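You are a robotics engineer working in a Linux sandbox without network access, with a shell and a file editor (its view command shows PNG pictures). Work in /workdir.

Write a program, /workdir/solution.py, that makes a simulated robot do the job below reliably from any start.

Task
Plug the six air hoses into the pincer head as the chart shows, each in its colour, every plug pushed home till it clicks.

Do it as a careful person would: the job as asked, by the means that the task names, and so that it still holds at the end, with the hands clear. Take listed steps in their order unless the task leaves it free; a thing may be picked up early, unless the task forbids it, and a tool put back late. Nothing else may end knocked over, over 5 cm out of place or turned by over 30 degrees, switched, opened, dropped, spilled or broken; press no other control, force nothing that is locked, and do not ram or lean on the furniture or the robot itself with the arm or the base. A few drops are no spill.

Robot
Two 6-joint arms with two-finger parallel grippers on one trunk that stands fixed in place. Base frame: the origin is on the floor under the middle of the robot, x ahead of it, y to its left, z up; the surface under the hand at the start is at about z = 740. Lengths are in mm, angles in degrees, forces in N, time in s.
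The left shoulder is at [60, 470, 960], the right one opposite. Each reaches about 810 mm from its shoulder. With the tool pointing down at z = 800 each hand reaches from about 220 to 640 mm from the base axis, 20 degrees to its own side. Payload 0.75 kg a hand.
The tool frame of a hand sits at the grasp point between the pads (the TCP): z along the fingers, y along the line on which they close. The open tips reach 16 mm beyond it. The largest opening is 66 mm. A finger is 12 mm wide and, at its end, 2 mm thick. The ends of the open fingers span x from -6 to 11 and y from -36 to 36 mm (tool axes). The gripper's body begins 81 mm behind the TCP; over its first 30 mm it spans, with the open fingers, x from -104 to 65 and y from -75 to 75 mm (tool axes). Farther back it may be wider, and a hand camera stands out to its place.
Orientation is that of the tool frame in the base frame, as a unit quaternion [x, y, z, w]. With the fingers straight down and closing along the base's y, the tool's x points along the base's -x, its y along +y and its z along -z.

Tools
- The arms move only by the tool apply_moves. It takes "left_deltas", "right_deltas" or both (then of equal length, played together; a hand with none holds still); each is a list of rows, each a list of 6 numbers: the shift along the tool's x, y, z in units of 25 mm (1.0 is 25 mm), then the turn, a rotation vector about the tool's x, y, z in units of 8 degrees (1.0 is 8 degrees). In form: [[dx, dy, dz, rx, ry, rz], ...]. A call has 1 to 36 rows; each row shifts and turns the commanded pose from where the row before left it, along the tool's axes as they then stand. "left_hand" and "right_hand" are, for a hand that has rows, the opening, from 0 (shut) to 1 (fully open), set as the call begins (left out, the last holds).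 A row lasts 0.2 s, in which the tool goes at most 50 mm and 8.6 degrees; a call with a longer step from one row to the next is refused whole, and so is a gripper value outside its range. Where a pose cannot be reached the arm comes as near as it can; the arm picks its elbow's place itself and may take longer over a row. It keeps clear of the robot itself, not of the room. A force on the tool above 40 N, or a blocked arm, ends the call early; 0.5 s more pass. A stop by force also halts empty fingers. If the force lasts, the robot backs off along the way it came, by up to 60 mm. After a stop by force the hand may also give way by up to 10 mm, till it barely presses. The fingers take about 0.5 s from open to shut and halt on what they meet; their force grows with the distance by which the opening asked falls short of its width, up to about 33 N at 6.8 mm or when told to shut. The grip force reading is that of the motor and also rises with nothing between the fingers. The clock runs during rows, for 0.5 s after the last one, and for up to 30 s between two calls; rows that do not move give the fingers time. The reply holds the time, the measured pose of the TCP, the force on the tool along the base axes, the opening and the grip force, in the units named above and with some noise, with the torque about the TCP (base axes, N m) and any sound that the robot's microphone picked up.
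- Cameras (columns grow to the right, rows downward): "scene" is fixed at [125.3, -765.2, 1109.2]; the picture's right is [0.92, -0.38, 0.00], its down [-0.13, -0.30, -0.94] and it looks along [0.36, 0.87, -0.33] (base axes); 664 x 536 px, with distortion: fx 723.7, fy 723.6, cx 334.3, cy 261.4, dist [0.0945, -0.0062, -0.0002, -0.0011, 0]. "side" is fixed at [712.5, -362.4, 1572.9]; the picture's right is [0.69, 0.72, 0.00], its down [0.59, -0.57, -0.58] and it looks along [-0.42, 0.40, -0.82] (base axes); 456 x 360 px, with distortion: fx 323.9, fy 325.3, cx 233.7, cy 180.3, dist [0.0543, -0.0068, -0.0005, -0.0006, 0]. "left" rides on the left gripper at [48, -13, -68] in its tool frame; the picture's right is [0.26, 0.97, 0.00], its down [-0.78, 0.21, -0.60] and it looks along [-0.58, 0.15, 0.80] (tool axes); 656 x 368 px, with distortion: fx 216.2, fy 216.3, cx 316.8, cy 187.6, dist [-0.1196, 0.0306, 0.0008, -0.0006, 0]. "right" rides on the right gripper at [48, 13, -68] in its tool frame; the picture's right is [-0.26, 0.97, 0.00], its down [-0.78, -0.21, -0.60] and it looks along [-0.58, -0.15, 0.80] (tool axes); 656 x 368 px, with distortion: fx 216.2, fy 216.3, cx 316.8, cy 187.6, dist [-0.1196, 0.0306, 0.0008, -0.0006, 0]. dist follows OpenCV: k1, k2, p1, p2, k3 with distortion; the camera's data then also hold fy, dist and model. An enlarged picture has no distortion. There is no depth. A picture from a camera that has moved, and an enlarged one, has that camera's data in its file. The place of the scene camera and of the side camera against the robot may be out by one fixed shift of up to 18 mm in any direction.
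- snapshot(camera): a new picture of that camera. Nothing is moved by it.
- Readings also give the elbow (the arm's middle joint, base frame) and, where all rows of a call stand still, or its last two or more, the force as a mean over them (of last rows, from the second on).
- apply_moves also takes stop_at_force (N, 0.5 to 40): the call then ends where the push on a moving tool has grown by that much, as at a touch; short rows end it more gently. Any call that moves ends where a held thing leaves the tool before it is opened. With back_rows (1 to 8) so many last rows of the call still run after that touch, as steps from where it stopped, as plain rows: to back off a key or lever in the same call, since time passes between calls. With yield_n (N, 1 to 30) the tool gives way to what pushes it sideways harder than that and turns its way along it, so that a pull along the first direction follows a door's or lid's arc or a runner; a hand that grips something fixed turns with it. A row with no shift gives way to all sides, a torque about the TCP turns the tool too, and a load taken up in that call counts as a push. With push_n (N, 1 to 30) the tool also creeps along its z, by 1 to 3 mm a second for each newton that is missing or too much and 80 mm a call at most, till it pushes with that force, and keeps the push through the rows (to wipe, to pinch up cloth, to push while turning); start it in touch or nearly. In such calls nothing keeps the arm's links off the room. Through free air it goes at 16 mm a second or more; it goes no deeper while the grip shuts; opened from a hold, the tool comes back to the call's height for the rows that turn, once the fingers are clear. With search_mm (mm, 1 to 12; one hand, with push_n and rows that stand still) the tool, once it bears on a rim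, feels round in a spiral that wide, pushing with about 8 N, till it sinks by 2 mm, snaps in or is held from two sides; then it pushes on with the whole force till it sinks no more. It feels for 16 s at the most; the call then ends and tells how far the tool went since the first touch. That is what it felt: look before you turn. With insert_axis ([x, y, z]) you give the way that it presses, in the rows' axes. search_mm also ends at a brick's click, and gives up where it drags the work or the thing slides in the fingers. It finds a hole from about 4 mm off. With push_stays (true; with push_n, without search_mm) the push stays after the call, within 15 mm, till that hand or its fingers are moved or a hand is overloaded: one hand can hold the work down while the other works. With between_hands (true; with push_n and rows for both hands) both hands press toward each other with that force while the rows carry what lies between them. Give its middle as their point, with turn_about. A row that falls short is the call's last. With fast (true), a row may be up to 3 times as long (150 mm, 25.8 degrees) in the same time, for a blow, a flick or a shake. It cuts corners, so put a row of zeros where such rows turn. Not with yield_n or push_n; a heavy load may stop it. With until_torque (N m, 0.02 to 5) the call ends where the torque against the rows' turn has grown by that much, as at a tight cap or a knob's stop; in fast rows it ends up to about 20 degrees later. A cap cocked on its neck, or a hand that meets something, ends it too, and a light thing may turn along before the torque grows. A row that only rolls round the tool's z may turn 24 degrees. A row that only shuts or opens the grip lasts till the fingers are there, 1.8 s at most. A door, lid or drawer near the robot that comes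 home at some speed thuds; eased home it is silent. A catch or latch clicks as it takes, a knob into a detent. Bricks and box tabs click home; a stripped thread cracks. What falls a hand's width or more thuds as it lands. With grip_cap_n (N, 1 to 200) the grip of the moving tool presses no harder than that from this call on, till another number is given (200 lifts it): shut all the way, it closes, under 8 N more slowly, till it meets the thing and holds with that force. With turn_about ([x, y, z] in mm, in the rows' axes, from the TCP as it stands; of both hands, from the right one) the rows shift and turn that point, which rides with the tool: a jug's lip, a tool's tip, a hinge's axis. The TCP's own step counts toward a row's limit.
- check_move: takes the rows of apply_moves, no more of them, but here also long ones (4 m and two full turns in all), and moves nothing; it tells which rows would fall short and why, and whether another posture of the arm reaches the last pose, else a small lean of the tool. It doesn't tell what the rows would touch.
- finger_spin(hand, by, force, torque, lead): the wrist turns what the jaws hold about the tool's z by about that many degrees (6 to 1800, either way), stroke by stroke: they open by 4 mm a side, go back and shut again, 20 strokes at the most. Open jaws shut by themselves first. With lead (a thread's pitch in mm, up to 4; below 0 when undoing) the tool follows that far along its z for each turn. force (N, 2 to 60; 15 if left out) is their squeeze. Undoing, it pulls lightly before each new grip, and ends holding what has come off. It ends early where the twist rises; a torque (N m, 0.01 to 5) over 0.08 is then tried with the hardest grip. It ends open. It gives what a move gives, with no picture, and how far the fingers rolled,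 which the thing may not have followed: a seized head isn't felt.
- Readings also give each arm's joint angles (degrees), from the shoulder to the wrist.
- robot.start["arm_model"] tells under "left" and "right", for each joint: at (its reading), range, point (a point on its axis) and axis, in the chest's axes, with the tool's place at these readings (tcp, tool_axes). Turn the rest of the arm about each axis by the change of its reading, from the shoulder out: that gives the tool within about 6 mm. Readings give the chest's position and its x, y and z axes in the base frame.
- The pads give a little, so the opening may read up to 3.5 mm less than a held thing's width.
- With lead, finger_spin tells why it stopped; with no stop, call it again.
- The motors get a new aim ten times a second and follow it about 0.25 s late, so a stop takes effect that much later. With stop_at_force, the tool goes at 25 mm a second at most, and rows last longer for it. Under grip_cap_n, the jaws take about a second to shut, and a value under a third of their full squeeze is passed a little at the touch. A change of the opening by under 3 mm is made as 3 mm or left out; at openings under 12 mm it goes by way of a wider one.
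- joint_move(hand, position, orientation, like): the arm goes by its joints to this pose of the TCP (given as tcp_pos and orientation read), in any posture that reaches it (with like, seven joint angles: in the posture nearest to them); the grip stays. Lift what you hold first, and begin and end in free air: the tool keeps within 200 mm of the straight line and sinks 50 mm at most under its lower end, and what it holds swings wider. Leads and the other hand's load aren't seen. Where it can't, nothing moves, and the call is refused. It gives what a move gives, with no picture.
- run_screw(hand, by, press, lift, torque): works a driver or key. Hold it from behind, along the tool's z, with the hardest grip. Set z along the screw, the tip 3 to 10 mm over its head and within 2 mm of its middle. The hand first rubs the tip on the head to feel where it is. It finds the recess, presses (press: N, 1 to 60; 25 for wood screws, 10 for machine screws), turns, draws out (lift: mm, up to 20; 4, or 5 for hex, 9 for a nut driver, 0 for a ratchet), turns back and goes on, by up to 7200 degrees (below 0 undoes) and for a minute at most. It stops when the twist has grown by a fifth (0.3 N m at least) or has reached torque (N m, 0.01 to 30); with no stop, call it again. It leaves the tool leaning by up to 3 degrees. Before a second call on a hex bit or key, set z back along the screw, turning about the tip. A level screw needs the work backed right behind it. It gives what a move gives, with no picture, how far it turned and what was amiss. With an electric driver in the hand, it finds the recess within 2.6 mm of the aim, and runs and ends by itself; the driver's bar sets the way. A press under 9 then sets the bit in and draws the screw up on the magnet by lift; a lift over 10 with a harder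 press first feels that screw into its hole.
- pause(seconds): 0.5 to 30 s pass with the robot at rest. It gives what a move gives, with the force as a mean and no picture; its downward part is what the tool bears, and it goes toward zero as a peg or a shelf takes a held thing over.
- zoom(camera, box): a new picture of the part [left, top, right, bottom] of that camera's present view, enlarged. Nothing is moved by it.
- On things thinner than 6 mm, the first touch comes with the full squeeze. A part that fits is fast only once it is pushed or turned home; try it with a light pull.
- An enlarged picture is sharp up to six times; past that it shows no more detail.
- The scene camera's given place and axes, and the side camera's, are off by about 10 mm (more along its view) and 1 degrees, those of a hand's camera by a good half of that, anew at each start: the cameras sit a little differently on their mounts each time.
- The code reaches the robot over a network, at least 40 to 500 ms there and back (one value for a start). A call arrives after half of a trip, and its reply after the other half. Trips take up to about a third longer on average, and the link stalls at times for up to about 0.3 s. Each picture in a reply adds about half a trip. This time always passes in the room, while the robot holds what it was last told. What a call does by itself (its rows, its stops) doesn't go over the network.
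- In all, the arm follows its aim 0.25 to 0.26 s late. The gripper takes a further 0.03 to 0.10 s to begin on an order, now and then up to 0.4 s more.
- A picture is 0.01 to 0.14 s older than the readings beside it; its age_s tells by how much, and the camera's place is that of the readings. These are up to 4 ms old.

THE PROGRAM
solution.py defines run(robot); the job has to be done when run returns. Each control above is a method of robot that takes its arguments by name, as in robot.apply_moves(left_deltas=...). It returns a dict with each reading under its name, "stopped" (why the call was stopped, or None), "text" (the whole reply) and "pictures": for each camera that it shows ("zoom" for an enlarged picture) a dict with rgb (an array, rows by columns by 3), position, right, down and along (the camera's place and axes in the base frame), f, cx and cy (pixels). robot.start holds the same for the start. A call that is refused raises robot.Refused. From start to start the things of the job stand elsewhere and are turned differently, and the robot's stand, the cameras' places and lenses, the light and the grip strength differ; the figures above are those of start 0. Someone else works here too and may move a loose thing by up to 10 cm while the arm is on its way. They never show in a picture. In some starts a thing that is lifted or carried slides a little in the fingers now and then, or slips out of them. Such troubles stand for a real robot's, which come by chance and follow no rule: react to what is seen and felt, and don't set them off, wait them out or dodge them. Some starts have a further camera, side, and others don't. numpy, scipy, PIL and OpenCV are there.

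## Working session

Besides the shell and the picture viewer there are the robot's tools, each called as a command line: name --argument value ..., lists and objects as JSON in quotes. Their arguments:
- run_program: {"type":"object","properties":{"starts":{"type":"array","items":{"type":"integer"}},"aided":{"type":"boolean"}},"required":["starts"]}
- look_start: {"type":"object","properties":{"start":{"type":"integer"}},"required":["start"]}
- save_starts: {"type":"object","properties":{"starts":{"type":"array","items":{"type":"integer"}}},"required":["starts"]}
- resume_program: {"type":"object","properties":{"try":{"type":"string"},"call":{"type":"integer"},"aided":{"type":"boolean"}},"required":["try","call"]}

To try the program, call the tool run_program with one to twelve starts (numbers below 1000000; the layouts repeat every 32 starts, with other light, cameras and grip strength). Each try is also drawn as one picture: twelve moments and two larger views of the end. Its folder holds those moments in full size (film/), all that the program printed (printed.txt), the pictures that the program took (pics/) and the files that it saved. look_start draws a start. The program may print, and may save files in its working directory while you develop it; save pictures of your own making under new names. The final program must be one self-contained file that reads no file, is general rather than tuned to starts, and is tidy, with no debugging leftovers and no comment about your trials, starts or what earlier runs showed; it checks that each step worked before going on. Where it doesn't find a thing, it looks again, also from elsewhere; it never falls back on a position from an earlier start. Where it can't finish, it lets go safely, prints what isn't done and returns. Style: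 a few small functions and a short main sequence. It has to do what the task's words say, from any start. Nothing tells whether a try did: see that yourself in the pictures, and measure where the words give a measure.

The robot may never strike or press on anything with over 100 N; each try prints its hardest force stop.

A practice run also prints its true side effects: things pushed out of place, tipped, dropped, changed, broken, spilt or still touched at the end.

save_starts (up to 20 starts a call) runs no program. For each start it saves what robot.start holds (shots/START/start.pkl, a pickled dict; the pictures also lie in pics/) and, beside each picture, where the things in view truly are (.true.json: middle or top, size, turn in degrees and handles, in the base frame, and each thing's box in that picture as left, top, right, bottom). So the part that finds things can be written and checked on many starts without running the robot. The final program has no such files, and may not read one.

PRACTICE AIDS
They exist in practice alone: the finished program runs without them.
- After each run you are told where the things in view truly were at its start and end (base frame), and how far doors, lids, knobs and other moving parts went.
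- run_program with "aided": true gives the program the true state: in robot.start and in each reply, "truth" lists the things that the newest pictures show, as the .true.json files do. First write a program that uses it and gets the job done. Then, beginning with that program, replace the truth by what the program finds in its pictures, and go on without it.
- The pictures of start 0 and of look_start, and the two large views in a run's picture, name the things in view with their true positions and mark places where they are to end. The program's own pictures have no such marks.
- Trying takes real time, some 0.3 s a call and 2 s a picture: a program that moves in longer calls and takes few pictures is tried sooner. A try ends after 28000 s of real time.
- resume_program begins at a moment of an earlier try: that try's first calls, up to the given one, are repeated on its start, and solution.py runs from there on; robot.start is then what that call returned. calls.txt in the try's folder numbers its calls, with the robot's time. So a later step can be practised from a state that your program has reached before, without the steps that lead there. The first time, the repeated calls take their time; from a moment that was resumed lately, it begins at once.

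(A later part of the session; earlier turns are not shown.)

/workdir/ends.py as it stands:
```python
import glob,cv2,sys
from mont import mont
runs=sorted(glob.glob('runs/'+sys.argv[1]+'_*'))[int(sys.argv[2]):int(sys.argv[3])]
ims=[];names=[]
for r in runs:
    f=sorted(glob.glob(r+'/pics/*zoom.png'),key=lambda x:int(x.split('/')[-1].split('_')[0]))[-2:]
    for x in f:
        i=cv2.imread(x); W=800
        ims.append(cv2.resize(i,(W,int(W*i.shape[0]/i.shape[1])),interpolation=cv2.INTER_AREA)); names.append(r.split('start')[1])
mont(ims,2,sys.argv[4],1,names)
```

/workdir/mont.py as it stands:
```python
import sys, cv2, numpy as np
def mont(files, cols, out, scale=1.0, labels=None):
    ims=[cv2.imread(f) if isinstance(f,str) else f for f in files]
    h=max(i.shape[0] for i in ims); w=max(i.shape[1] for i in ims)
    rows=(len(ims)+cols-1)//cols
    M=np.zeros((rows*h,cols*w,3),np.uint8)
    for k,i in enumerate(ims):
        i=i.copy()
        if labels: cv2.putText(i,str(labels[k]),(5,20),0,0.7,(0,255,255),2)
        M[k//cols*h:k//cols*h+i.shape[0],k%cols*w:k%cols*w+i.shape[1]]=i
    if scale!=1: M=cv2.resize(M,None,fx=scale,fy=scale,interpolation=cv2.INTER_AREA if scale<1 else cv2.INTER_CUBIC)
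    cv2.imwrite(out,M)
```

```bash
cd /workdir && sed -n 831,1246p solution.py
```

```text
    M = grasp_pose(plug, *style)
    arm.settle(shifted(M, 16 * Z), 1.5)
    arm.straight(M, step=5)
    shut_on(arm, plug)
    arm.misses.clear()
    arm.straight(shifted(arm.pose, 60 * Z), step=15)
    return True


def pick_hose(arms, hoses):
    """Take a loose hose for the first of these by one plug, looking in further places if need be."""
    for place in (None, None, (70, 30), (170, 340), (-60, 340)):
        park(*arms.values())
        choice = choose(arms, survey(arms, colour_of(hoses[0]), place), hoses)
        if choice:
            arm, plug, style, (arm.port, arm.other.port) = choice
            if pick(arm, plug, style):
                return
    raise Trouble(f"no loose {colour_of(hoses[0])} hose was found")


# ---------------------------------------------------------------- getting the other end

def meeting_place(arm):
    """Where the free end of a hose is to hang: between the arms, above the finished hoses."""
    return apply((arm.base + arm.other.base) / 2, (350, 0, 0)) * [1, 1, 0] + 215 * Z


def curving(arm):
    """Which way along x the hose is to curve from this arm's plug."""
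    return 1 if arm.port.isdigit() else -1


def hanging_pose(arm):
    """The tool pose from which the hose, curving its own way, hangs down to the meeting place."""
    R = leaning(80 * arm.sign, 85, 90 * arm.sign * curving(arm))
    return frame(R, meeting_place(arm) + 305 * Z + 55 * (R @ arm.held.axis) * [1, 1, 0] - R @ arm.held.centre)


def beside_head(arm):
    """A place on this arm's side of the head."""
    return np.array([meeting_place(arm)[0], -260 * arm.sign, 0])


def hang(arm):
    """Draw the hose up slowly beside the head, then carry it to the meeting place."""
    places = np.linspace(arm.pose[:3, 3], beside_head(arm), 8) * [1, 1, 0]
    stages = ([frame(leaning(50 * arm.sign, tilt, 90 * arm.sign * curving(arm)), place + z * Z)
               for tilt, z in ((10, 230), (50, 545))] for place in places)
    for M in max(stages, key=lambda poses: min(6, *map(arm.room, poses))):
        if M[2, 3] > arm.pose[2, 3] + 60:
            travel({arm: M}, gently=M[2, 3] > 300)
    travel({arm: hanging_pose(arm)}, gently=True)


def close_in(arm, M, *distances):
    """Come up to the pose M along the open fingers, halting at these distances from it."""
    travel({arm: M @ frame(p=-55 * Z)}, gap=0, opening=32)
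    for distance in distances:
        arm.straight(M @ frame(p=-distance * Z), step=6)


def catching_pose(arm, plug):
    """The hand is banked, so that its housing passes beside the hose; the pads set the plug straight."""
    poses = []
    for yaw in (75, 60, 45, 90):
        axis = unit(plug.axis - 0.3 * curving(arm) * arm.sign * rot(Z, yaw * arm.sign) @ Y)
        poses.append(holding(GOOD_GRIP, yaw * arm.sign, plug.at(-6) + (TIP + 6) * axis, axis))
    return max(poses, key=lambda M: min(arm.room(M), arm.room(M @ frame(p=-55 * Z)), 8))


def catch(arm):
    """Take the plug that hangs from the other hand, and bring that hand down beside this one."""
    for nearer, higher, swing_time in ((0, 0, 2), (0, 65, 2), (90, 30, 6), (0, 0, 20),
                                       (-70, 30, 2), (0, 120, 2), (0, -60, 2)):
        spot, views = meeting_place(arm) + [0, -nearer * arm.sign, higher], []
        for yaw, wait in ((45, swing_time), (85, 0.5)):
            travel({arm: viewpoint(arm, leaning(yaw * arm.sign, 48), spot, arm.other.pose)}, opening=66)
            arm.robot.pause(seconds=wait)
            views.append(arm.look(spot, 100))
        plug = hanging_plug(views, arm.other.held.colour, spot)
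        if plug:
            break
    else:
        raise Trouble("the hose's free end was not seen")
    close_in(arm, catching_pose(arm, plug), 32, 14, 0)
    shut_on(arm, plug)
    travel({arm.other: frame(leaning(-75 * arm.sign, 48), plug.centre + [70 * curving(arm), 110 * arm.sign, 20])})


def hand_over(arm):
    """Let the other hand lift the hose, and leave this hand's plug hanging under it."""
    R = leaning(75 * arm.sign, 60)
    travel({arm.other: hanging_pose(arm.other), arm: frame(R, meeting_place(arm) + 25 * Z - R @ arm.held.centre)})
    let_go(arm)


def twist(arm):
    """By how many degrees the held plug is turned from the grip for plugging in."""
    return abs(heading(arm.held.axis[[0, 2]]) - heading(GOOD_GRIP.axis[[0, 2]]))


def put_down(arm):
    """Lay the held plug down: beside the head, or straight below the hand if the hose's other end is not free."""
    tied = arm.other.held or arm.plugged.keys() & {arm.port, arm.other.port}
    M = arm.pose if tied else frame(leaning(70 * arm.sign, 48), beside_head(arm))
    travel({arm: shifted(M, (15 - clearance(M, OPENING, arm.plugged, 10)) * Z)}, gap=0, gently=True)
    let_go(arm)


# ---------------------------------------------------------------- plugging in

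FINGER_CORNER = np.array([9, 0, 16.3])
PUSHES = [(8, 0), (14, 0), (19, 0), (23, 0), (25, 2), (26, 4), (28, 2), (30, 0), (32, 0)]
PULLS = [(-6, 0), (-10, 2), (-14, 4), (-18, 4), (-22, 4), (-26, 4), (-30, 4)]


def watching(arm, M, yaw):
    """A pose from which this arm sees, past its own plug, the plug of the other hand, which leans to yaw at M."""
    R = leaning(arm.sign * max(65, 120 - abs(yaw)), 48)
    return viewpoint(arm, R, apply(M, arm.other.held.centre), M, -0.33 * arm.sign)


def measure(arm):
    """Find with both cameras how the plug sits in the fingers; put it down if that will not do."""
    plug, tool = arm.plug, arm.pose
    views = [eye.look(plug.centre, 46) for eye in (arm, arm.other)]
    between_pads = lambda centres, axes: (apply(inv(tool), centres)[:, 1] / 8) ** 2 + (axes @ tool[:3, 1] / 0.3) ** 2
    fits = [fit_plug(views, plug, spread, between_pads) for spread in ((1, 0.03), (2.5, 0.1), (4, 0.2))]
    plug, second = max(fits, key=lambda fit: fit.score), views[1].pose
    across = unit(np.cross(*(plug.centre - view.eye for view in views)))
    for miss in np.linspace(-1.5, 1.5, 7):  # the two lines of sight may miss each other a little
        views[1].pose = shifted(second, miss * across)
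        fits.append(fit_plug(views, plug, (1, 0.06), between_pads))
    arm.held = max(fits, key=lambda fit: fit.score).moved(inv(tool))
    if arm.held.score < 0.24 or twist(arm) > 24:
        put_down(arm)
        raise Trouble("the plug did not sit properly in the fingers")


def press(arm, point, steps, limit):
    """Push a point of the tool straight down (or pull it up), step by step, till the TCP passes this height or the
    plug clicks; tells whether it came to that. A step is a force, and a side force that goes round to free a jam."""
    M, aim, side = arm.pose, arm.q, np.zeros(3)
    for force, wiggle in [*steps, (0, 0)]:
        off = arm.pose[:3, 3] - M[:3, 3]
        there = arm.pose[2, 3] > limit if steps[0][0] < 0 else arm.pose[2, 3] < limit or arm.plugged.get(arm.pushing)
        if there or abs(arm.force[2]) > 35:
            force = wiggle = 0
        if not wiggle:
            side = np.clip(side - 0.6 * off * [1, 1, 0], -5, 5) * (force != 0)
        q = arm.joints(shifted(M, (off[2] - np.sign(force)) * Z))
        sides = [side] + [side + wiggle * rot(Z, a) @ X for a in range(0, 361, 30) if wiggle] + [side]
        start, aims = aim, [q + lead_for(arm.side, q, point, each - force * Z) for each in sides]
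        arm.play([*np.linspace(start, aims[0], 3)[1:], *aims[1:]], start=start)
        aim = aims[-1]
        if force == 0:
            return there


def lean_over(arm, port, **options):
    """The direction in which this arm is to lean over a port."""
    yaw = best_yaw(arm, port, **options)[1]
    if yaw is None:
        raise Trouble(f"port {port} is out of reach")
    return yaw


def standing(arm, port, colour=None):
    """The plug that is in this port."""
    return Plug(colour, PORTS[port] + (TIP - (12 if arm.plugged.get(port) else 7.5)) * Z, -Z)


def feel_for_port(arm, M):
    """Set the plug's tip down at M, and else round about it, till it sinks in. Tells whether it did."""
    depths = []
    for radius, count in ((0, 1), (2.2, 6), (4.2, 10)):
        for angle in np.arange(count) * 360 / count:
            aim = shifted(M, radius * rot(Z, angle) @ X)
            arm.settle(shifted(aim, 3 * Z), 0.8)
            arm.straight(shifted(aim, -3 * Z), step=2)
            press(arm, arm.held.at(TIP), [(4, 0)], M[2, 3] - 6.5)
            depths.append(-arm.plug.at(TIP)[2])
            if depths[-1] > (2.9 if radius else 2):
                press(arm, arm.held.at(TIP), [(8, 0), (12, 0), (12, 2)], M[2, 3] - 6.5)
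                return arm.plug.at(TIP)[2] < -5
            if depths[-1] > max(2, depths[0] + 1):  # the touches are turning the plug in the fingers
                return False
    return False


def start_plug(arm, port):
    """Bring the held plug over a port, push it in as far as it goes easily, let go, and see that it stays."""
    yaw = lean_over(arm, port, held=arm.held, upright="TOE" in dict(CHART).get(port, ""))
    hole, arm.pushing = PORTS[port], port
    M, ahead = hovering(holding(arm.held, yaw, hole)), rot(Z, yaw) @ X
    if arm.other.pose[2, 3] < 130:  # rise above the hoses' arches before crossing them
        travel({arm.other: hovering(arm.other.pose)})
    travel({arm: M, arm.other: watching(arm.other, M, yaw)}, still=3)
    measure(arm)
    if arm.other.held:  # draw the hose away from this hand's housing
        travel({arm.other: shifted(arm.other.pose, 100 * ahead - 25 * Z)})
    M = holding(arm.held, yaw, hole)
    # Come in low and go a little too far: that pushes aside a hose that leans over the port.
    arm.straight(shifted(M, (14 if gap_towards(arm, port, -ahead) > 150 else 40) * Z - 45 * ahead), step=15)
    arm.straight(shifted(M, 14 * Z + min(20, gap_towards(arm, port, ahead) - 30) * ahead), step=10)
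    if not feel_for_port(arm, M):
        raise Trouble(f"the plug did not enter port {port}")
    arm.plugged.setdefault(port, False)
    let_go(arm)
    view = arm.look(hole + 12 * Z, 46)
    if hole_contrast(view, port) > 1.5:
        del arm.plugged[port]
        raise Trouble(f"the plug did not stay in port {port}")


def take_out(arm, port, colour):
    """Take the plug that is in a port and pull it out."""
    plug = standing(arm, port, colour)
    M = holding(GOOD_GRIP, lean_over(arm, port, taking=True), plug.at(TIP))
    close_in(arm, M, 14)
    arm.settle(M, 1.2, 3)
    try:
        shut_on(arm, plug)
    finally:
        if arm.width < 10:
            del arm.plugged[port]
    arm.pushing = port
    if not press(arm, arm.held.at(TIP), PULLS, M[2, 3] + (16 if arm.plugged[port] else 7)):
        raise Trouble(f"the plug is stuck in port {port}")
    del arm.plugged[port]
    arm.pushing = None
    arm.straight(shifted(M, 50 * Z), step=8)


def sweep(arm, port):
    """Move the held plug's tip from a port to all four sides, to shove away a hose that lies there."""
    yaw = lean_over(arm, port)
    M = holding(arm.held, yaw, PORTS[port] + 3.5 * Z)
    for direction in (rot(Z, yaw + angle) @ X for angle in (180, 90, -90, 0)):
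        arm.settle(M, 1.5, 3)
        arm.straight(shifted(M, min(22, gap_towards(arm, port, direction) - 26) * direction), step=6)
        arm.straight(shifted(arm.pose, 25 * Z), step=8)


def run_up(arm, port, M):
    """From where to come in to M: level if there is room, so as to push a leaning hose up rather than down."""
    back = -unit(M[:3, 2] * [1, 1, 0])
    room = gap_towards(arm, port, back) - 120 if norm((M - arm.pose)[:3, 3]) > 100 else 0
    starts = (shifted(M, distance * back + 8 * Z) for distance in (120, 80) if distance < room)
    return next((start for start in starts if arm.room(start) > 2), M @ frame(p=-55 * Z))


def shut_behind(arm, port):
    """Shut the fingers round the hose just above a started plug; gives that pose, or None if the hose was missed.
    A second try comes in beside the plug itself and rises, to get under a hose that is bent over."""
    R = leaning(lean_over(arm, port), 48)
    M = frame(R, standing(arm, port).at(-TIP - 4) + unit(R[:, 2] * [1, 1, 0]) - R @ FINGER_CORNER)
    for entry, opening in ((M, 22), (shifted(M, -24 * Z), 30)):
        travel({arm: run_up(arm, port, entry)}, gap=0, opening=opening)
        arm.straight(shifted(entry, 8 * Z), step=12)
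        arm.settle(M, 1.2, 3)
        arm.play([], opening=0, still=4)
        if arm.width > 0.8:
            return M
        let_go(arm)


def push_home(arm, port, colour):
    """Push on the back of a started plug till it clicks. If it doesn't, take it out and clear the port."""
    M = shut_behind(arm, port)
    if M is not None:
        arm.straight(shifted(M, -7 * Z), step=2)
        arm.pushing = port
        press(arm, FINGER_CORNER, PUSHES, M[2, 3] - 13)
        let_go(arm)
    if not arm.plugged[port]:
        take_out(arm, port, colour)
        sweep(arm, port)
        raise Trouble(f"the plug in port {port} did not click")


# ---------------------------------------------------------------- the job

def must_change_hands(arm, port, neighbours=None):
    own = best_yaw(arm, port, neighbours, arm.held or GOOD_GRIP)[0]
    return own > best_yaw(arm.other, port, neighbours)[0] + RELAY_COST


def take_both_ends(arms, hoses):
    """One step towards having a plug of the hose well held in each hand. Tells whether that is so already."""
    holders = [arm for arm in arms.values() if arm.held]
    if not holders:
        pick_hose(arms, hoses)
    elif len(holders) == 1:
        if holders[0].pose[2, 3] < 150:
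            park(holders[0].other)
        hang(holders[0])
        catch(holders[0].other)
    elif max(map(twist, holders)) > 12:
        arm = max(holders, key=twist)
        hand_over(arm)
        catch(arm)
    else:
        return True


def next_step(arms, hoses):
    """Bring the first of these hoses one step on, from what the hands hold and what is in the ports."""
    (number, ring), colour, plugged = hoses[0], colour_of(hoses[0]), arms["left"].plugged
    holders = {arm.port: arm for arm in arms.values() if arm.held}
    filled = [port for port in (SPARE, number, ring)
              if port in plugged and (port in hoses[0] or dict(CHART)[SPARE] not in plugged)]
    if number in plugged and ring in plugged:
        port = ring if plugged[number] else number
        push_home(fetch(arms, port), port, colour)
    elif not filled:
        if take_both_ends(arms, hoses):
            start_plug(holders[ring], ring)
    elif holders:
        (arm,), port = holders.values(), number if ring in plugged else ring
        start_plug(arm, SPARE if port == number and SPARE not in plugged and must_change_hands(arm, port) else port)
    else:
        cost = efforts(arms, hoses[:1])
        arm = min(arms.values(), key=lambda arm: cost[arm, number] + cost[arm.other, ring])
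        arm.port, arm.other.port = number, ring
        take_out(fetch(arms, number if ring in plugged and filled[0] == SPARE else filled[0]), filled[0], colour)


def fetch(arms, port):
    """The arm that is handier at this port; the other one is taken out of its way."""
    arm = min(arms.values(), key=lambda arm: best_yaw(arm, port)[0])
    park(arm.other)
    return arm


def back_off(arms):
    """After trouble: raise the hands that are low, keeping the plugs that are not in a port."""
    stopped = arms["left"].reply["stopped"] or ""
    for arm in arms.values():
        x, y, z = arm.pose[:3, 3]
        with contextlib.suppress(Trouble):
            if z < 70 and arm.held and arm.pushing not in arm.plugged:
                arm.straight(shifted(arm.pose, 50 * Z), step=15)
            elif z < 70:
                let_go(arm)
            elif arm.side + " hand" in stopped and z < 190 and x < 170 and abs(y) < 200:
                get_free(arm)


def unfinished(arms, hoses):
    """Those of these hoses that have not clicked at both ends."""
    return [hose for hose in hoses if not all(map(arms["left"].plugged.get, hose))]


def connect(arms, hoses):
    """Plug the first of these hoses in."""
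    for _ in range(25):
        if not unfinished(arms, hoses[:1]):
            return
        next_step(arms, hoses)
    raise Trouble(f"hose {hoses[0][0]} is getting nowhere")


def inspect(arms):
    """Look down on the head from both sides, and strike out every plugged port that shows an open hole."""
    park(*arms.values())
    for arm in arms.values():
        travel({arm: shifted(overlook(arm, 60, 60), 90 * Z)}, still=3)
        view = arm.zoom([110, 0, 530, 236])
        for port in [port for port in arm.plugged if hole_contrast(view, port) > 1.9]:
            print(f"The plug has come out of port {port}.")
            del arm.plugged[port]
        park(arm)


def work_order(arms):
    """The chart's hoses; the spare port's own hose comes last if the one after it has to change hands."""
    return CHART[:4] + CHART[:3:-1] if must_change_hands(arms["left"], "6", PORTS.keys() - {"4"}) else CHART


def persist(arms, step, *arguments):
    """Do a step. After trouble, back off and take it up again from where things stand."""
    for _ in range(12):
        try:
            return step(arms, *arguments)
        except Trouble as trouble:
            print(f"Trouble: {str(trouble).split(';')[0]}.")
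            back_off(arms)
    raise Trouble("there was too much trouble")


def clear_away(arms):
    """Put down what the hands hold and take them out of the way."""
    if all(arm.held for arm in arms.values()):
        hand_over(min(arms.values(), key=lambda arm: arm.pose[2, 3]))
    for arm in arms.values():
        if arm.held:
            put_down(arm)
    park(*arms.values())


def run(robot):
    arms = both_arms(robot)
    with contextlib.suppress(Trouble):
        persist(arms, set_up)
        order = work_order(arms)
        for _ in range(len(order) + 2):
            if unfinished(arms, order):
                persist(arms, connect, unfinished(arms, order))
                persist(arms, inspect)
    with contextlib.suppress(Trouble):
        persist(arms, clear_away)
    for number, ring in unfinished(arms, CHART):
        print(f"Not done: the hose from port {number} to {ring}.")
    print(f"{len(CHART) - len(unfinished(arms, CHART))} of {len(CHART)} hoses have clicked home at both ends.")
```

run_program --starts '[1984,1986,1989,1992,1995,1998,2001,2004,2007,2009,2011,2014]' --aided false

```text
start 1984: the program ran to its end; ended at 1708 s after 741 calls; force stops 0; side effects: none; picture: runs/068_start1984/film.png
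truly, at the start (base frame, mm): blue air hose middle [282.0, 370.0, 743.0]; blue hose plug middle [268.0, 269.0, 747.0], turned 5.0 degrees; blue hose plug middle [312.0, 273.0, 747.0], turned 6.0 degrees; red air hose middle [422.0, 379.0, 743.0]; red hose plug middle [384.0, 285.0, 747.0], turned -9.0 degrees; red hose plug middle [428.0, 278.0, 747.0], turned 170.0 degrees; red air hose middle [524.0, 373.0, 743.0]; red hose plug middle [534.0, 273.0, 747.0], turned 19.0 degrees; red hose plug middle [576.0, 287.0, 747.0], turned -162.0 degrees; red air hose middle [289.0, -278.0, 744.0]; red hose plug middle [231.0, -197.0, 747.0], turned 24.0 degrees; red hose plug middle [269.0, -177.0, 747.0], turned -123.0 degrees; blue air hose middle [322.0, -270.0, 744.0]; blue hose plug middle [333.0, -170.0, 747.0], turned -19.0 degrees; blue hose plug middle [376.0, -183.0, 747.0], turned -20.0 degrees; blue air hose middle [503.0, -278.0, 743.0]
truly, at the end (base frame, mm): blue air hose middle [411.0, -46.0, 884.0]; blue hose plug middle [470.0, -45.0, 791.0], turned 115.0 degrees; blue hose plug middle [338.0, -50.0, 791.0], turned -177.0 degrees; red air hose middle [390.0, -2.0, 881.0]; red hose plug middle [405.0, -45.0, 791.0], turned 110.0 degrees; red hose plug middle [338.0, 30.0, 791.0], turned -179.0 degrees; red air hose middle [395.0, 90.0, 868.0]; red hose plug middle [405.0, 145.0, 791.0], turned 107.0 degrees; red hose plug middle [338.0, 110.0, 791.0], turned 68.0 degrees; red air hose middle [390.0, 80.0, 883.0]; red hose plug middle [405.0, 50.0, 791.0], turned 66.0 degrees; red hose plug middle [338.0, 70.0, 791.0], turned 18.0 degrees; blue air hose middle [401.0, 49.0, 868.0]; blue hose plug middle [470.0, 50.0, 791.0], turned 94.0 degrees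; blue hose plug middle [338.0, -10.0, 791.0], turned 23.0 degrees; blue air hose middle [413.0, 134.0, 880.0]
6 of 6 hoses have clicked home at both ends.

start 1986: the program ran to its end; ended at 1845 s after 732 calls; force stops 0; side effects: none; picture: runs/068_start1986/film.png
truly, at the start (base frame, mm): blue air hose middle [315.0, 229.0, 746.0]; blue hose plug middle [230.0, 178.0, 747.0], turned 140.0 degrees; blue hose plug middle [270.0, 133.0, 747.0], turned 146.0 degrees; red air hose middle [342.0, 248.0, 743.0]; red hose plug middle [366.0, 150.0, 747.0], turned 26.0 degrees; red hose plug middle [405.0, 170.0, 747.0], turned -156.0 degrees; red air hose middle [500.0, 228.0, 743.0]; red hose plug middle [474.0, 130.0, 747.0], turned -2.0 degrees; red hose plug middle [518.0, 129.0, 747.0], turned 177.0 degrees; red air hose middle [271.0, -391.0, 743.0]; red hose plug middle [248.0, -292.0, 747.0], turned 179.0 degrees; red hose plug middle [292.0, -291.0, 747.0], turned 180.0 degrees; blue air hose middle [357.0, -409.0, 743.0]; blue hose plug middle [333.0, -311.0, 747.0], turned 171.0 degrees; blue hose plug middle [377.0, -310.0, 747.0], turned 2.0 degrees; blue air hose middle [503.0, -423.0, 743.0]
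truly, at the end (base frame, mm): blue air hose middle [408.0, -204.0, 843.0]; blue hose plug middle [470.0, -195.0, 791.0], turned 107.0 degrees; blue hose plug middle [338.0, -200.0, 791.0], turned -123.0 degrees; red air hose middle [383.0, -157.0, 884.0]; red hose plug middle [405.0, -195.0, 791.0], turned 118.0 degrees; red hose plug middle [338.0, -120.0, 791.0], turned 151.0 degrees; red air hose middle [384.0, -115.0, 879.0]; red hose plug middle [405.0, -100.0, 791.0], turned 115.0 degrees; red hose plug middle [338.0, -80.0, 791.0], turned 160.0 degrees; red air hose middle [387.0, -32.0, 884.0]; red hose plug middle [405.0, -5.0, 791.0], turned 60.0 degrees; red hose plug middle [338.0, -40.0, 791.0], turned -9.0 degrees; blue air hose middle [412.0, -1.0, 884.0]; blue hose plug middle [470.0, -5.0, 791.0], turned 65.0 degrees; blue hose plug middle [338.0, 0.0, 791.0], turned -7.0 degrees; blue air hose middle [405.0, -114.0, 880.0]
6 of 6 hoses have clicked home at both ends.

start 1989: the program ran to its end; ended at 1818 s after 745 calls; force stops 0; side effects: none; picture: runs/068_start1989/film.png
truly, at the start (base frame, mm): blue air hose middle [450.0, 422.0, 745.0]; blue hose plug middle [389.0, 339.0, 747.0], turned -30.0 degrees; blue hose plug middle [432.0, 322.0, 747.0], turned -22.0 degrees; red air hose middle [401.0, 354.0, 743.0]; red hose plug middle [372.0, 257.0, 747.0], turned 162.0 degrees; red hose plug middle [416.0, 254.0, 747.0], turned 1.0 degrees; red air hose middle [550.0, 383.0, 743.0]; red hose plug middle [530.0, 284.0, 747.0], turned 2.0 degrees; red hose plug middle [574.0, 285.0, 747.0], turned -179.0 degrees; red air hose middle [356.0, -249.0, 743.0]; red hose plug middle [342.0, -149.0, 747.0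], turned 174.0 degrees; red hose plug middle [386.0, -152.0, 747.0], turned 175.0 degrees; blue air hose middle [494.0, -263.0, 743.0]; blue hose plug middle [485.0, -162.0, 747.0], turned 162.0 degrees; blue hose plug middle [529.0, -168.0, 747.0], turned -7.0 degrees; blue air hose middle [630.0, -259.0, 743.0]
truly, at the end (base frame, mm): blue air hose middle [512.0, -48.0, 885.0]; blue hose plug middle [570.0, -45.0, 791.0], turned 102.0 degrees; blue hose plug middle [438.0, -50.0, 791.0], turned 173.0 degrees; red air hose middle [487.0, -6.0, 883.0]; red hose plug middle [505.0, -44.0, 791.0], turned 104.0 degrees; red hose plug middle [438.0, 30.0, 791.0], turned 172.0 degrees; red air hose middle [480.0, 47.0, 886.0]; red hose plug middle [505.0, 50.0, 791.0], turned 94.0 degrees; red hose plug middle [438.0, 70.0, 791.0], turned 149.0 degrees; red air hose middle [484.0, 118.0, 886.0]; red hose plug middle [505.0, 145.0, 791.0], turned 82.0 degrees; red hose plug middle [438.0, 110.0, 791.0], turned 31.0 degrees; blue air hose middle [509.0, 31.0, 880.0]; blue hose plug middle [570.0, 50.0, 791.0], turned 75.0 degrees; blue hose plug middle [438.0, -10.0, 791.0], turned 19.0 degrees; blue air hose middle [509.0, 126.0, 866.0]
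6 of 6 hoses have clicked home at both ends.

start 1992: the program ran to its end; ended at 1787 s after 745 calls; force stops 0; side effects: none; picture: runs/068_start1992/film.png
truly, at the start (base frame, mm): blue air hose middle [312.0, 242.0, 743.0]; blue hose plug middle [267.0, 151.0, 747.0], turned -13.0 degrees; blue hose plug middle [310.0, 140.0, 747.0], turned -13.0 degrees; red air hose middle [461.0, 306.0, 743.0]; red hose plug middle [403.0, 223.0, 747.0], turned -22.0 degrees; red hose plug middle [444.0, 206.0, 747.0], turned 157.0 degrees; red air hose middle [634.0, 308.0, 743.0]; red hose plug middle [572.0, 228.0, 747.0], turned -24.0 degrees; red hose plug middle [612.0, 210.0, 747.0], turned 155.0 degrees; red air hose middle [275.0, -347.0, 743.0]; red hose plug middle [316.0, -254.0, 747.0], turned 141.0 degrees; red hose plug middle [352.0, -281.0, 747.0], turned 143.0 degrees; blue air hose middle [383.0, -296.0, 743.0]; blue hose plug middle [385.0, -195.0, 747.0], turned 162.0 degrees; blue hose plug middle [427.0, -207.0, 747.0], turned -16.0 degrees; blue air hose middle [651.0, -296.0, 743.0]
truly, at the end (base frame, mm): blue air hose middle [452.0, 52.0, 864.0]; blue hose plug middle [520.0, 95.0, 791.0], turned 91.0 degrees; blue hose plug middle [388.0, 100.0, 791.0], turned 60.0 degrees; red air hose middle [434.0, -1.0, 886.0]; red hose plug middle [455.0, 0.0, 791.0], turned 102.0 degrees; red hose plug middle [388.0, 20.0, 791.0], turned 160.0 degrees; red air hose middle [440.0, -50.0, 881.0]; red hose plug middle [388.0, -20.0, 791.0], turned -35.0 degrees; red hose plug middle [455.0, -95.0, 791.0], turned -116.0 degrees; red air hose middle [436.0, 73.0, 886.0]; red hose plug middle [455.0, 95.0, 791.0],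 turned 67.0 degrees; red hose plug middle [388.0, 60.0, 791.0], turned 5.0 degrees; blue air hose middle [456.0, -16.0, 880.0]; blue hose plug middle [520.0, 0.0, 791.0], turned 79.0 degrees; blue hose plug middle [388.0, -60.0, 791.0], turned 31.0 degrees; blue air hose middle [451.0, -50.0, 859.0]
Trouble: stopped in row 26 (left hand): the held thing left the tool.
Trouble: stopped in row 4 (left hand): the held thing left the tool.
6 of 6 hoses have clicked home at both ends.

start 1995: the program ran to its end; ended at 1649 s after 719 calls; force stops 0; side effects: none; picture: runs/068_start1995/film.png
truly, at the start (base frame, mm): blue air hose middle [358.0, 268.0, 745.0]; blue hose plug middle [313.0, 175.0, 747.0], turned -14.0 degrees; blue hose plug middle [355.0, 169.0, 747.0], turned -14.0 degrees; red air hose middle [416.0, 267.0, 744.0]; red hose plug middle [408.0, 170.0, 747.0], turned 8.0 degrees; red hose plug middle [452.0, 169.0, 747.0], turned 10.0 degrees; red air hose middle [563.0, 280.0, 743.0]; red hose plug middle [527.0, 186.0, 747.0], turned -8.0 degrees; red hose plug middle [570.0, 179.0, 747.0], turned 171.0 degrees; red air hose middle [323.0, -391.0, 743.0]; red hose plug middle [292.0, -294.0, 747.0], turned -177.0 degrees; red hose plug middle [336.0, -290.0, 747.0], turned -176.0 degrees; blue air hose middle [411.0, -343.0, 743.0]; blue hose plug middle [384.0, -246.0, 747.0], turned 173.0 degrees; blue hose plug middle [427.0, -244.0, 747.0], turned 4.0 degrees; blue air hose middle [512.0, -402.0, 743.0]
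truly, at the end (base frame, mm): blue air hose middle [459.0, -120.0, 877.0]; blue hose plug middle [520.0, -145.0, 791.0], turned 99.0 degrees; blue hose plug middle [388.0, -150.0, 791.0], turned -123.0 degrees; red air hose middle [438.0, -98.0, 882.0]; red hose plug middle [388.0, -70.0, 791.0], turned -32.0 degrees; red hose plug middle [455.0, -144.0, 791.0], turned -43.0 degrees; red air hose middle [431.0, -51.0, 886.0]; red hose plug middle [455.0, -50.0, 791.0], turned 117.0 degrees; red hose plug middle [388.0, -30.0, 791.0], turned 158.0 degrees; red air hose middle [434.0, 19.0, 886.0]; red hose plug middle [455.0, 45.0, 791.0], turned 79.0 degrees; red hose plug middle [388.0, 10.0, 791.0], turned -9.0 degrees; blue air hose middle [463.0, 50.0, 884.0]; blue hose plug middle [520.0, 45.0, 791.0], turned 64.0 degrees; blue hose plug middle [388.0, 50.0, 791.0], turned 1.0 degrees; blue air hose middle [457.0, -66.0, 881.0]
6 of 6 hoses have clicked home at both ends.

start 1998: the program ran to its end; ended at 1691 s after 694 calls; force stops 0; side effects: none; picture: runs/068_start1998/film.png
truly, at the start (base frame, mm): blue air hose middle [353.0, 342.0, 743.0]; blue hose plug middle [313.0, 248.0, 747.0], turned -10.0 degrees; blue hose plug middle [356.0, 240.0, 747.0], turned -10.0 degrees; red air hose middle [441.0, 288.0, 743.0]; red hose plug middle [421.0, 189.0, 747.0], turned 2.0 degrees; red hose plug middle [465.0, 190.0, 747.0], turned -179.0 degrees; red air hose middle [566.0, 345.0, 743.0]; red hose plug middle [547.0, 246.0, 747.0], turned 2.0 degrees; red hose plug middle [590.0, 248.0, 747.0], turned -179.0 degrees; red air hose middle [345.0, -243.0, 743.0]; red hose plug middle [270.0, -178.0, 747.0], turned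 -145.0 degrees; red hose plug middle [304.0, -149.0, 747.0], turned -148.0 degrees; blue air hose middle [418.0, -299.0, 746.0]; blue hose plug middle [409.0, -200.0, 747.0], turned -169.0 degrees; blue hose plug middle [445.0, -210.0, 747.0], turned 171.0 degrees; blue air hose middle [531.0, -357.0, 743.0]
truly, at the end (base frame, mm): blue air hose middle [462.0, -100.0, 885.0]; blue hose plug middle [520.0, -95.0, 791.0], turned 112.0 degrees; blue hose plug middle [388.0, -100.0, 791.0], turned 171.0 degrees; red air hose middle [437.0, -52.0, 882.0]; red hose plug middle [455.0, -95.0, 791.0], turned 113.0 degrees; red hose plug middle [388.0, -20.0, 791.0], turned -180.0 degrees; red air hose middle [431.0, -2.0, 886.0]; red hose plug middle [455.0, 0.0, 791.0], turned 94.0 degrees; red hose plug middle [388.0, 20.0, 791.0], turned 158.0 degrees; red air hose middle [436.0, 76.0, 885.0]; red hose plug middle [455.0, 95.0, 791.0], turned 74.0 degrees; red hose plug middle [388.0, 60.0, 791.0], turned 0.0 degrees; blue air hose middle [459.0, -33.0, 883.0]; blue hose plug middle [388.0, -60.0, 791.0], turned -146.0 degrees; blue hose plug middle [520.0, 0.0, 791.0], turned -108.0 degrees; blue air hose middle [462.0, 100.0, 884.0]
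6 of 6 hoses have clicked home at both ends.

start 2001: the program ran to its end; ended at 1787 s after 736 calls; force stops 0; side effects: none; picture: runs/068_start2001/film.png
truly, at the start (base frame, mm): blue air hose middle [337.0, 259.0, 743.0]; blue hose plug middle [332.0, 158.0, 747.0], turned 10.0 degrees; blue hose plug middle [375.0, 165.0, 747.0], turned 11.0 degrees; red air hose middle [521.0, 307.0, 743.0]; red hose plug middle [474.0, 218.0, 747.0], turned -15.0 degrees; red hose plug middle [516.0, 206.0, 747.0], turned 164.0 degrees; red air hose middle [644.0, 253.0, 743.0]; red hose plug middle [592.0, 167.0, 747.0], turned -18.0 degrees; red hose plug middle [634.0, 153.0, 747.0], turned 161.0 degrees; red air hose middle [407.0, -363.0, 746.0]; red hose plug middle [357.0, -272.0, 747.0], turned -160.0 degrees; red hose plug middle [393.0, -266.0, 747.0], turned -159.0 degrees; blue air hose middle [468.0, -367.0, 744.0]; blue hose plug middle [456.0, -268.0, 747.0], turned 175.0 degrees; blue hose plug middle [498.0, -270.0, 747.0], turned 176.0 degrees; blue air hose middle [617.0, -369.0, 743.0]
truly, at the end (base frame, mm): blue air hose middle [505.0, -99.0, 881.0]; blue hose plug middle [570.0, -50.0, 791.0], turned 105.0 degrees; blue hose plug middle [438.0, -110.0, 791.0], turned 157.0 degrees; red air hose middle [496.0, -21.0, 854.0]; red hose plug middle [505.0, 45.0, 791.0], turned 103.0 degrees; red hose plug middle [438.0, 10.0, 791.0], turned 46.0 degrees; red air hose middle [463.0, -67.0, 880.0]; red hose plug middle [505.0, -50.0, 791.0], turned 71.0 degrees; red hose plug middle [438.0, -30.0, 791.0], turned 178.0 degrees; red air hose middle [444.0, -124.0, 825.0]; red hose plug middle [505.0, -145.0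, 791.0], turned -84.0 degrees; red hose plug middle [438.0, -70.0, 791.0], turned -93.0 degrees; blue air hose middle [513.0, 49.0, 883.0]; blue hose plug middle [570.0, 45.0, 791.0], turned 72.0 degrees; blue hose plug middle [438.0, 50.0, 791.0], turned -2.0 degrees; blue air hose middle [507.0, -103.0, 861.0]
6 of 6 hoses have clicked home at both ends.

start 2004: the program ran to its end; ended at 1808 s after 730 calls; force stops 0; side effects: none; picture: runs/068_start2004/film.png
truly, at the start (base frame, mm): blue air hose middle [227.0, 268.0, 743.0]; blue hose plug middle [207.0, 168.0, 747.0], turned 2.0 degrees; blue hose plug middle [251.0, 169.0, 747.0], turned 2.0 degrees; red air hose middle [374.0, 362.0, 743.0]; red hose plug middle [318.0, 278.0, 747.0], turned -21.0 degrees; red hose plug middle [359.0, 263.0, 747.0], turned 158.0 degrees; red air hose middle [512.0, 358.0, 743.0]; red hose plug middle [471.0, 266.0, 747.0], turned -11.0 degrees; red hose plug middle [514.0, 257.0, 747.0], turned 168.0 degrees; red air hose middle [312.0, -276.0, 743.0]; red hose plug middle [260.0, -189.0, 747.0], turned -163.0 degrees; red hose plug middle [302.0, -175.0, 747.0], turned -162.0 degrees; blue air hose middle [383.0, -251.0, 743.0]; blue hose plug middle [381.0, -151.0, 747.0], turned 163.0 degrees; blue hose plug middle [424.0, -159.0, 747.0], turned -11.0 degrees; blue air hose middle [466.0, -248.0, 743.0]
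truly, at the end (base frame, mm): blue air hose middle [412.0, -47.0, 884.0]; blue hose plug middle [470.0, -45.0, 791.0], turned 112.0 degrees; blue hose plug middle [338.0, -50.0, 791.0], turned -172.0 degrees; red air hose middle [383.0, -7.0, 884.0]; red hose plug middle [405.0, -45.0, 791.0], turned 107.0 degrees; red hose plug middle [338.0, 30.0, 791.0], turned -178.0 degrees; red air hose middle [391.0, 78.0, 856.0]; red hose plug middle [405.0, 145.0, 791.0], turned 101.0 degrees; red hose plug middle [338.0, 110.0, 791.0], turned 62.0 degrees; red air hose middle [388.0, 80.0, 884.0]; red hose plug middle [405.0, 50.0, 791.0], turned 68.0 degrees; red hose plug middle [338.0, 70.0, 791.0], turned 20.0 degrees; blue air hose middle [406.0, 28.0, 883.0]; blue hose plug middle [470.0, 50.0, 791.0], turned 87.0 degrees; blue hose plug middle [338.0, -10.0, 791.0], turned 19.0 degrees; blue air hose middle [412.0, 132.0, 880.0]
6 of 6 hoses have clicked home at both ends.

start 2007: the program ran to its end; ended at 1957 s after 780 calls; force stops 0; side effects: none; picture: runs/068_start2007/film.png
truly, at the start (base frame, mm): blue air hose middle [314.0, 413.0, 743.0]; blue hose plug middle [239.0, 345.0, 747.0], turned -35.0 degrees; blue hose plug middle [275.0, 320.0, 747.0], turned -34.0 degrees; red air hose middle [414.0, 408.0, 743.0]; red hose plug middle [368.0, 318.0, 747.0], turned -14.0 degrees; red hose plug middle [411.0, 307.0, 747.0], turned 165.0 degrees; red air hose middle [534.0, 407.0, 743.0]; red hose plug middle [508.0, 310.0, 747.0], turned -2.0 degrees; red hose plug middle [552.0, 308.0, 747.0], turned 177.0 degrees; red air hose middle [266.0, -154.0, 743.0]; red hose plug middle [218.0, -65.0, 747.0], turned -165.0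 degrees; red hose plug middle [260.0, -53.0, 747.0], turned -165.0 degrees; blue air hose middle [320.0, -208.0, 745.0]; blue hose plug middle [301.0, -109.0, 747.0], turned -170.0 degrees; blue hose plug middle [344.0, -110.0, 747.0], turned 176.0 degrees; blue air hose middle [604.0, -196.0, 743.0]
truly, at the end (base frame, mm): blue air hose middle [397.0, 144.0, 848.0]; blue hose plug middle [470.0, 195.0, 791.0], turned 90.0 degrees; blue hose plug middle [338.0, 200.0, 791.0], turned -37.0 degrees; red air hose middle [391.0, 62.0, 876.0]; red hose plug middle [405.0, 5.0, 791.0], turned 114.0 degrees; red hose plug middle [338.0, 80.0, 791.0], turned 180.0 degrees; red air hose middle [387.0, 73.0, 873.0]; red hose plug middle [405.0, 100.0, 791.0], turned 107.0 degrees; red hose plug middle [338.0, 120.0, 791.0], turned 148.0 degrees; red air hose middle [389.0, 158.0, 882.0]; red hose plug middle [405.0, 194.0, 791.0], turned 75.0 degrees; red hose plug middle [338.0, 160.0, 791.0], turned -40.0 degrees; blue air hose middle [406.0, 87.0, 879.0]; blue hose plug middle [470.0, 100.0, 791.0], turned 77.0 degrees; blue hose plug middle [338.0, 40.0, 791.0], turned 20.0 degrees; blue air hose middle [405.0, 43.0, 867.0]
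6 of 6 hoses have clicked home at both ends.

start 2009: the program ran to its end; ended at 1822 s after 717 calls; force stops 0; side effects: none; picture: runs/068_start2009/film.png
truly, at the start (base frame, mm): blue air hose middle [258.0, 228.0, 743.0]; blue hose plug middle [263.0, 127.0, 747.0], turned 16.0 degrees; blue hose plug middle [306.0, 138.0, 747.0], turned 16.0 degrees; red air hose middle [432.0, 251.0, 743.0]; red hose plug middle [422.0, 150.0, 747.0], turned 8.0 degrees; red hose plug middle [466.0, 156.0, 747.0], turned -173.0 degrees; red air hose middle [594.0, 269.0, 743.0]; red hose plug middle [554.0, 176.0, 747.0], turned -10.0 degrees; red hose plug middle [597.0, 168.0, 747.0], turned 169.0 degrees; red air hose middle [254.0, -323.0, 743.0]; red hose plug middle [267.0, -223.0, 747.0], turned 157.0 degrees; red hose plug middle [309.0, -238.0, 747.0], turned 156.0 degrees; blue air hose middle [403.0, -361.0, 743.0]; blue hose plug middle [405.0, -261.0, 747.0], turned 156.0 degrees; blue hose plug middle [448.0, -271.0, 747.0], turned -13.0 degrees; blue air hose middle [523.0, -397.0, 743.0]
truly, at the end (base frame, mm): blue air hose middle [456.0, -126.0, 880.0]; blue hose plug middle [520.0, -145.0, 791.0], turned 75.0 degrees; blue hose plug middle [388.0, -150.0, 791.0], turned -111.0 degrees; red air hose middle [433.0, -111.0, 883.0]; red hose plug middle [455.0, -145.0, 791.0], turned 114.0 degrees; red hose plug middle [388.0, -70.0, 791.0], turned 163.0 degrees; red air hose middle [429.0, -53.0, 886.0]; red hose plug middle [455.0, -50.0, 791.0], turned 105.0 degrees; red hose plug middle [388.0, -30.0, 791.0], turned 159.0 degrees; red air hose middle [436.0, 16.0, 885.0]; red hose plug middle [455.0, 45.0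, 791.0], turned 77.0 degrees; red hose plug middle [388.0, 10.0, 791.0], turned -6.0 degrees; blue air hose middle [458.0, -68.0, 881.0]; blue hose plug middle [520.0, -50.0, 791.0], turned 84.0 degrees; blue hose plug middle [388.0, -110.0, 791.0], turned 29.0 degrees; blue air hose middle [463.0, 48.0, 884.0]
6 of 6 hoses have clicked home at both ends.

start 2011: the program ran to its end; ended at 1795 s after 721 calls; force stops 0; side effects: none; picture: runs/068_start2011/film.png
truly, at the start (base frame, mm): blue air hose middle [359.0, 381.0, 743.0]; blue hose plug middle [346.0, 281.0, 747.0], turned 6.0 degrees; blue hose plug middle [390.0, 285.0, 747.0], turned 6.0 degrees; red air hose middle [390.0, 303.0, 744.0]; red hose plug middle [393.0, 202.0, 747.0], turned -166.0 degrees; red hose plug middle [436.0, 213.0, 747.0], turned -165.0 degrees; red air hose middle [462.0, 312.0, 743.0]; red hose plug middle [494.0, 216.0, 747.0], turned 32.0 degrees; red hose plug middle [532.0, 239.0, 747.0], turned -150.0 degrees; red air hose middle [289.0, -339.0, 743.0]; red hose plug middle [331.0, -247.0, 747.0], turned 141.0 degrees; red hose plug middle [366.0, -274.0, 747.0], turned 142.0 degrees; blue air hose middle [447.0, -297.0, 743.0]; blue hose plug middle [413.0, -203.0, 747.0], turned 177.0 degrees; blue hose plug middle [457.0, -197.0, 747.0], turned 8.0 degrees; blue air hose middle [521.0, -292.0, 743.0]
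truly, at the end (base frame, mm): blue air hose middle [461.0, -102.0, 885.0]; blue hose plug middle [520.0, -95.0, 791.0], turned 115.0 degrees; blue hose plug middle [388.0, -100.0, 791.0], turned 167.0 degrees; red air hose middle [433.0, 15.0, 886.0]; red hose plug middle [455.0, 0.0, 791.0], turned 105.0 degrees; red hose plug middle [388.0, 20.0, 791.0], turned 146.0 degrees; red air hose middle [438.0, -19.0, 852.0]; red hose plug middle [388.0, -20.0, 791.0], turned 177.0 degrees; red hose plug middle [455.0, -94.0, 791.0], turned 80.0 degrees; red air hose middle [433.0, 73.0, 887.0]; red hose plug middle [455.0, 95.0, 791.0], turned 76.0 degrees; red hose plug middle [388.0, 60.0, 791.0], turned 12.0 degrees; blue air hose middle [462.0, 110.0, 883.0]; blue hose plug middle [520.0, 95.0, 791.0], turned 73.0 degrees; blue hose plug middle [388.0, 100.0, 791.0], turned 28.0 degrees; blue air hose middle [454.0, -2.0, 870.0]
Trouble: stopped in row 6 (left hand): the held thing left the tool.
6 of 6 hoses have clicked home at both ends.

start 2014: the program ran to its end; ended at 1786 s after 738 calls; force stops 0; side effects: none; picture: runs/068_start2014/film.png
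truly, at the start (base frame, mm): blue air hose middle [326.0, 222.0, 743.0]; blue hose plug middle [267.0, 139.0, 747.0], turned -22.0 degrees; blue hose plug middle [307.0, 122.0, 747.0], turned -22.0 degrees; red air hose middle [404.0, 304.0, 743.0]; red hose plug middle [376.0, 208.0, 747.0], turned -3.0 degrees; red hose plug middle [419.0, 205.0, 747.0], turned 176.0 degrees; red air hose middle [575.0, 251.0, 743.0]; red hose plug middle [567.0, 150.0, 747.0], turned 8.0 degrees; red hose plug middle [610.0, 156.0, 747.0], turned -173.0 degrees; red air hose middle [307.0, -371.0, 743.0]; red hose plug middle [300.0, -270.0, 747.0], turned 170.0 degrees; red hose plug middle [344.0, -276.0, 747.0], turned 171.0 degrees; blue air hose middle [405.0, -400.0, 743.0]; blue hose plug middle [416.0, -300.0, 747.0], turned 151.0 degrees; blue hose plug middle [457.0, -314.0, 747.0], turned -18.0 degrees; blue air hose middle [582.0, -392.0, 743.0]
truly, at the end (base frame, mm): blue air hose middle [460.0, -127.0, 880.0]; blue hose plug middle [520.0, -145.0, 791.0], turned 92.0 degrees; blue hose plug middle [388.0, -150.0, 791.0], turned -126.0 degrees; red air hose middle [434.0, -48.0, 885.0]; red hose plug middle [455.0, -50.0, 791.0], turned 105.0 degrees; red hose plug middle [388.0, -30.0, 791.0], turned 164.0 degrees; red air hose middle [431.0, -111.0, 883.0]; red hose plug middle [455.0, -145.0, 791.0], turned 96.0 degrees; red hose plug middle [388.0, -70.0, 791.0], turned -168.0 degrees; red air hose middle [436.0, 13.0, 884.0]; red hose plug middle [455.0, 44.0, 791.0], turned 61.0 degrees; red hose plug middle [388.0, 10.0, 791.0], turned -7.0 degrees; blue air hose middle [462.0, 49.0, 884.0]; blue hose plug middle [520.0, 45.0, 791.0], turned 65.0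 degrees; blue hose plug middle [388.0, 50.0, 791.0], turned -3.0 degrees; blue air hose middle [457.0, -67.0, 880.0]
Trouble: stopped in row 4 (left hand): the held thing left the tool.
6 of 6 hoses have clicked home at both ends.
```

```bash
cd /workdir && python3 ends.py 068 0 4 v/e1.png && python3 ends.py 068 4 8 v/e2.png && python3 ends.py 068 8 12 v/e3.png && cmp solution.py old/final_068.py && echo same; ls runs/068_start1984; for s in 1992 2011 2014; do echo == $s; cat runs/068_start$s/printed.txt; done
```

```text
same
calls.txt
film
film.png
pics
printed.txt
solution.py
== 1992
Trouble: stopped in row 26 (left hand): the held thing left the tool.
Trouble: stopped in row 4 (left hand): the held thing left the tool.
6 of 6 hoses have clicked home at both ends.
== 2011
Trouble: stopped in row 6 (left hand): the held thing left the tool.
6 of 6 hoses have clicked home at both ends.
== 2014
Trouble: stopped in row 4 (left hand): the held thing left the tool.
6 of 6 hoses have clicked home at both ends.
```

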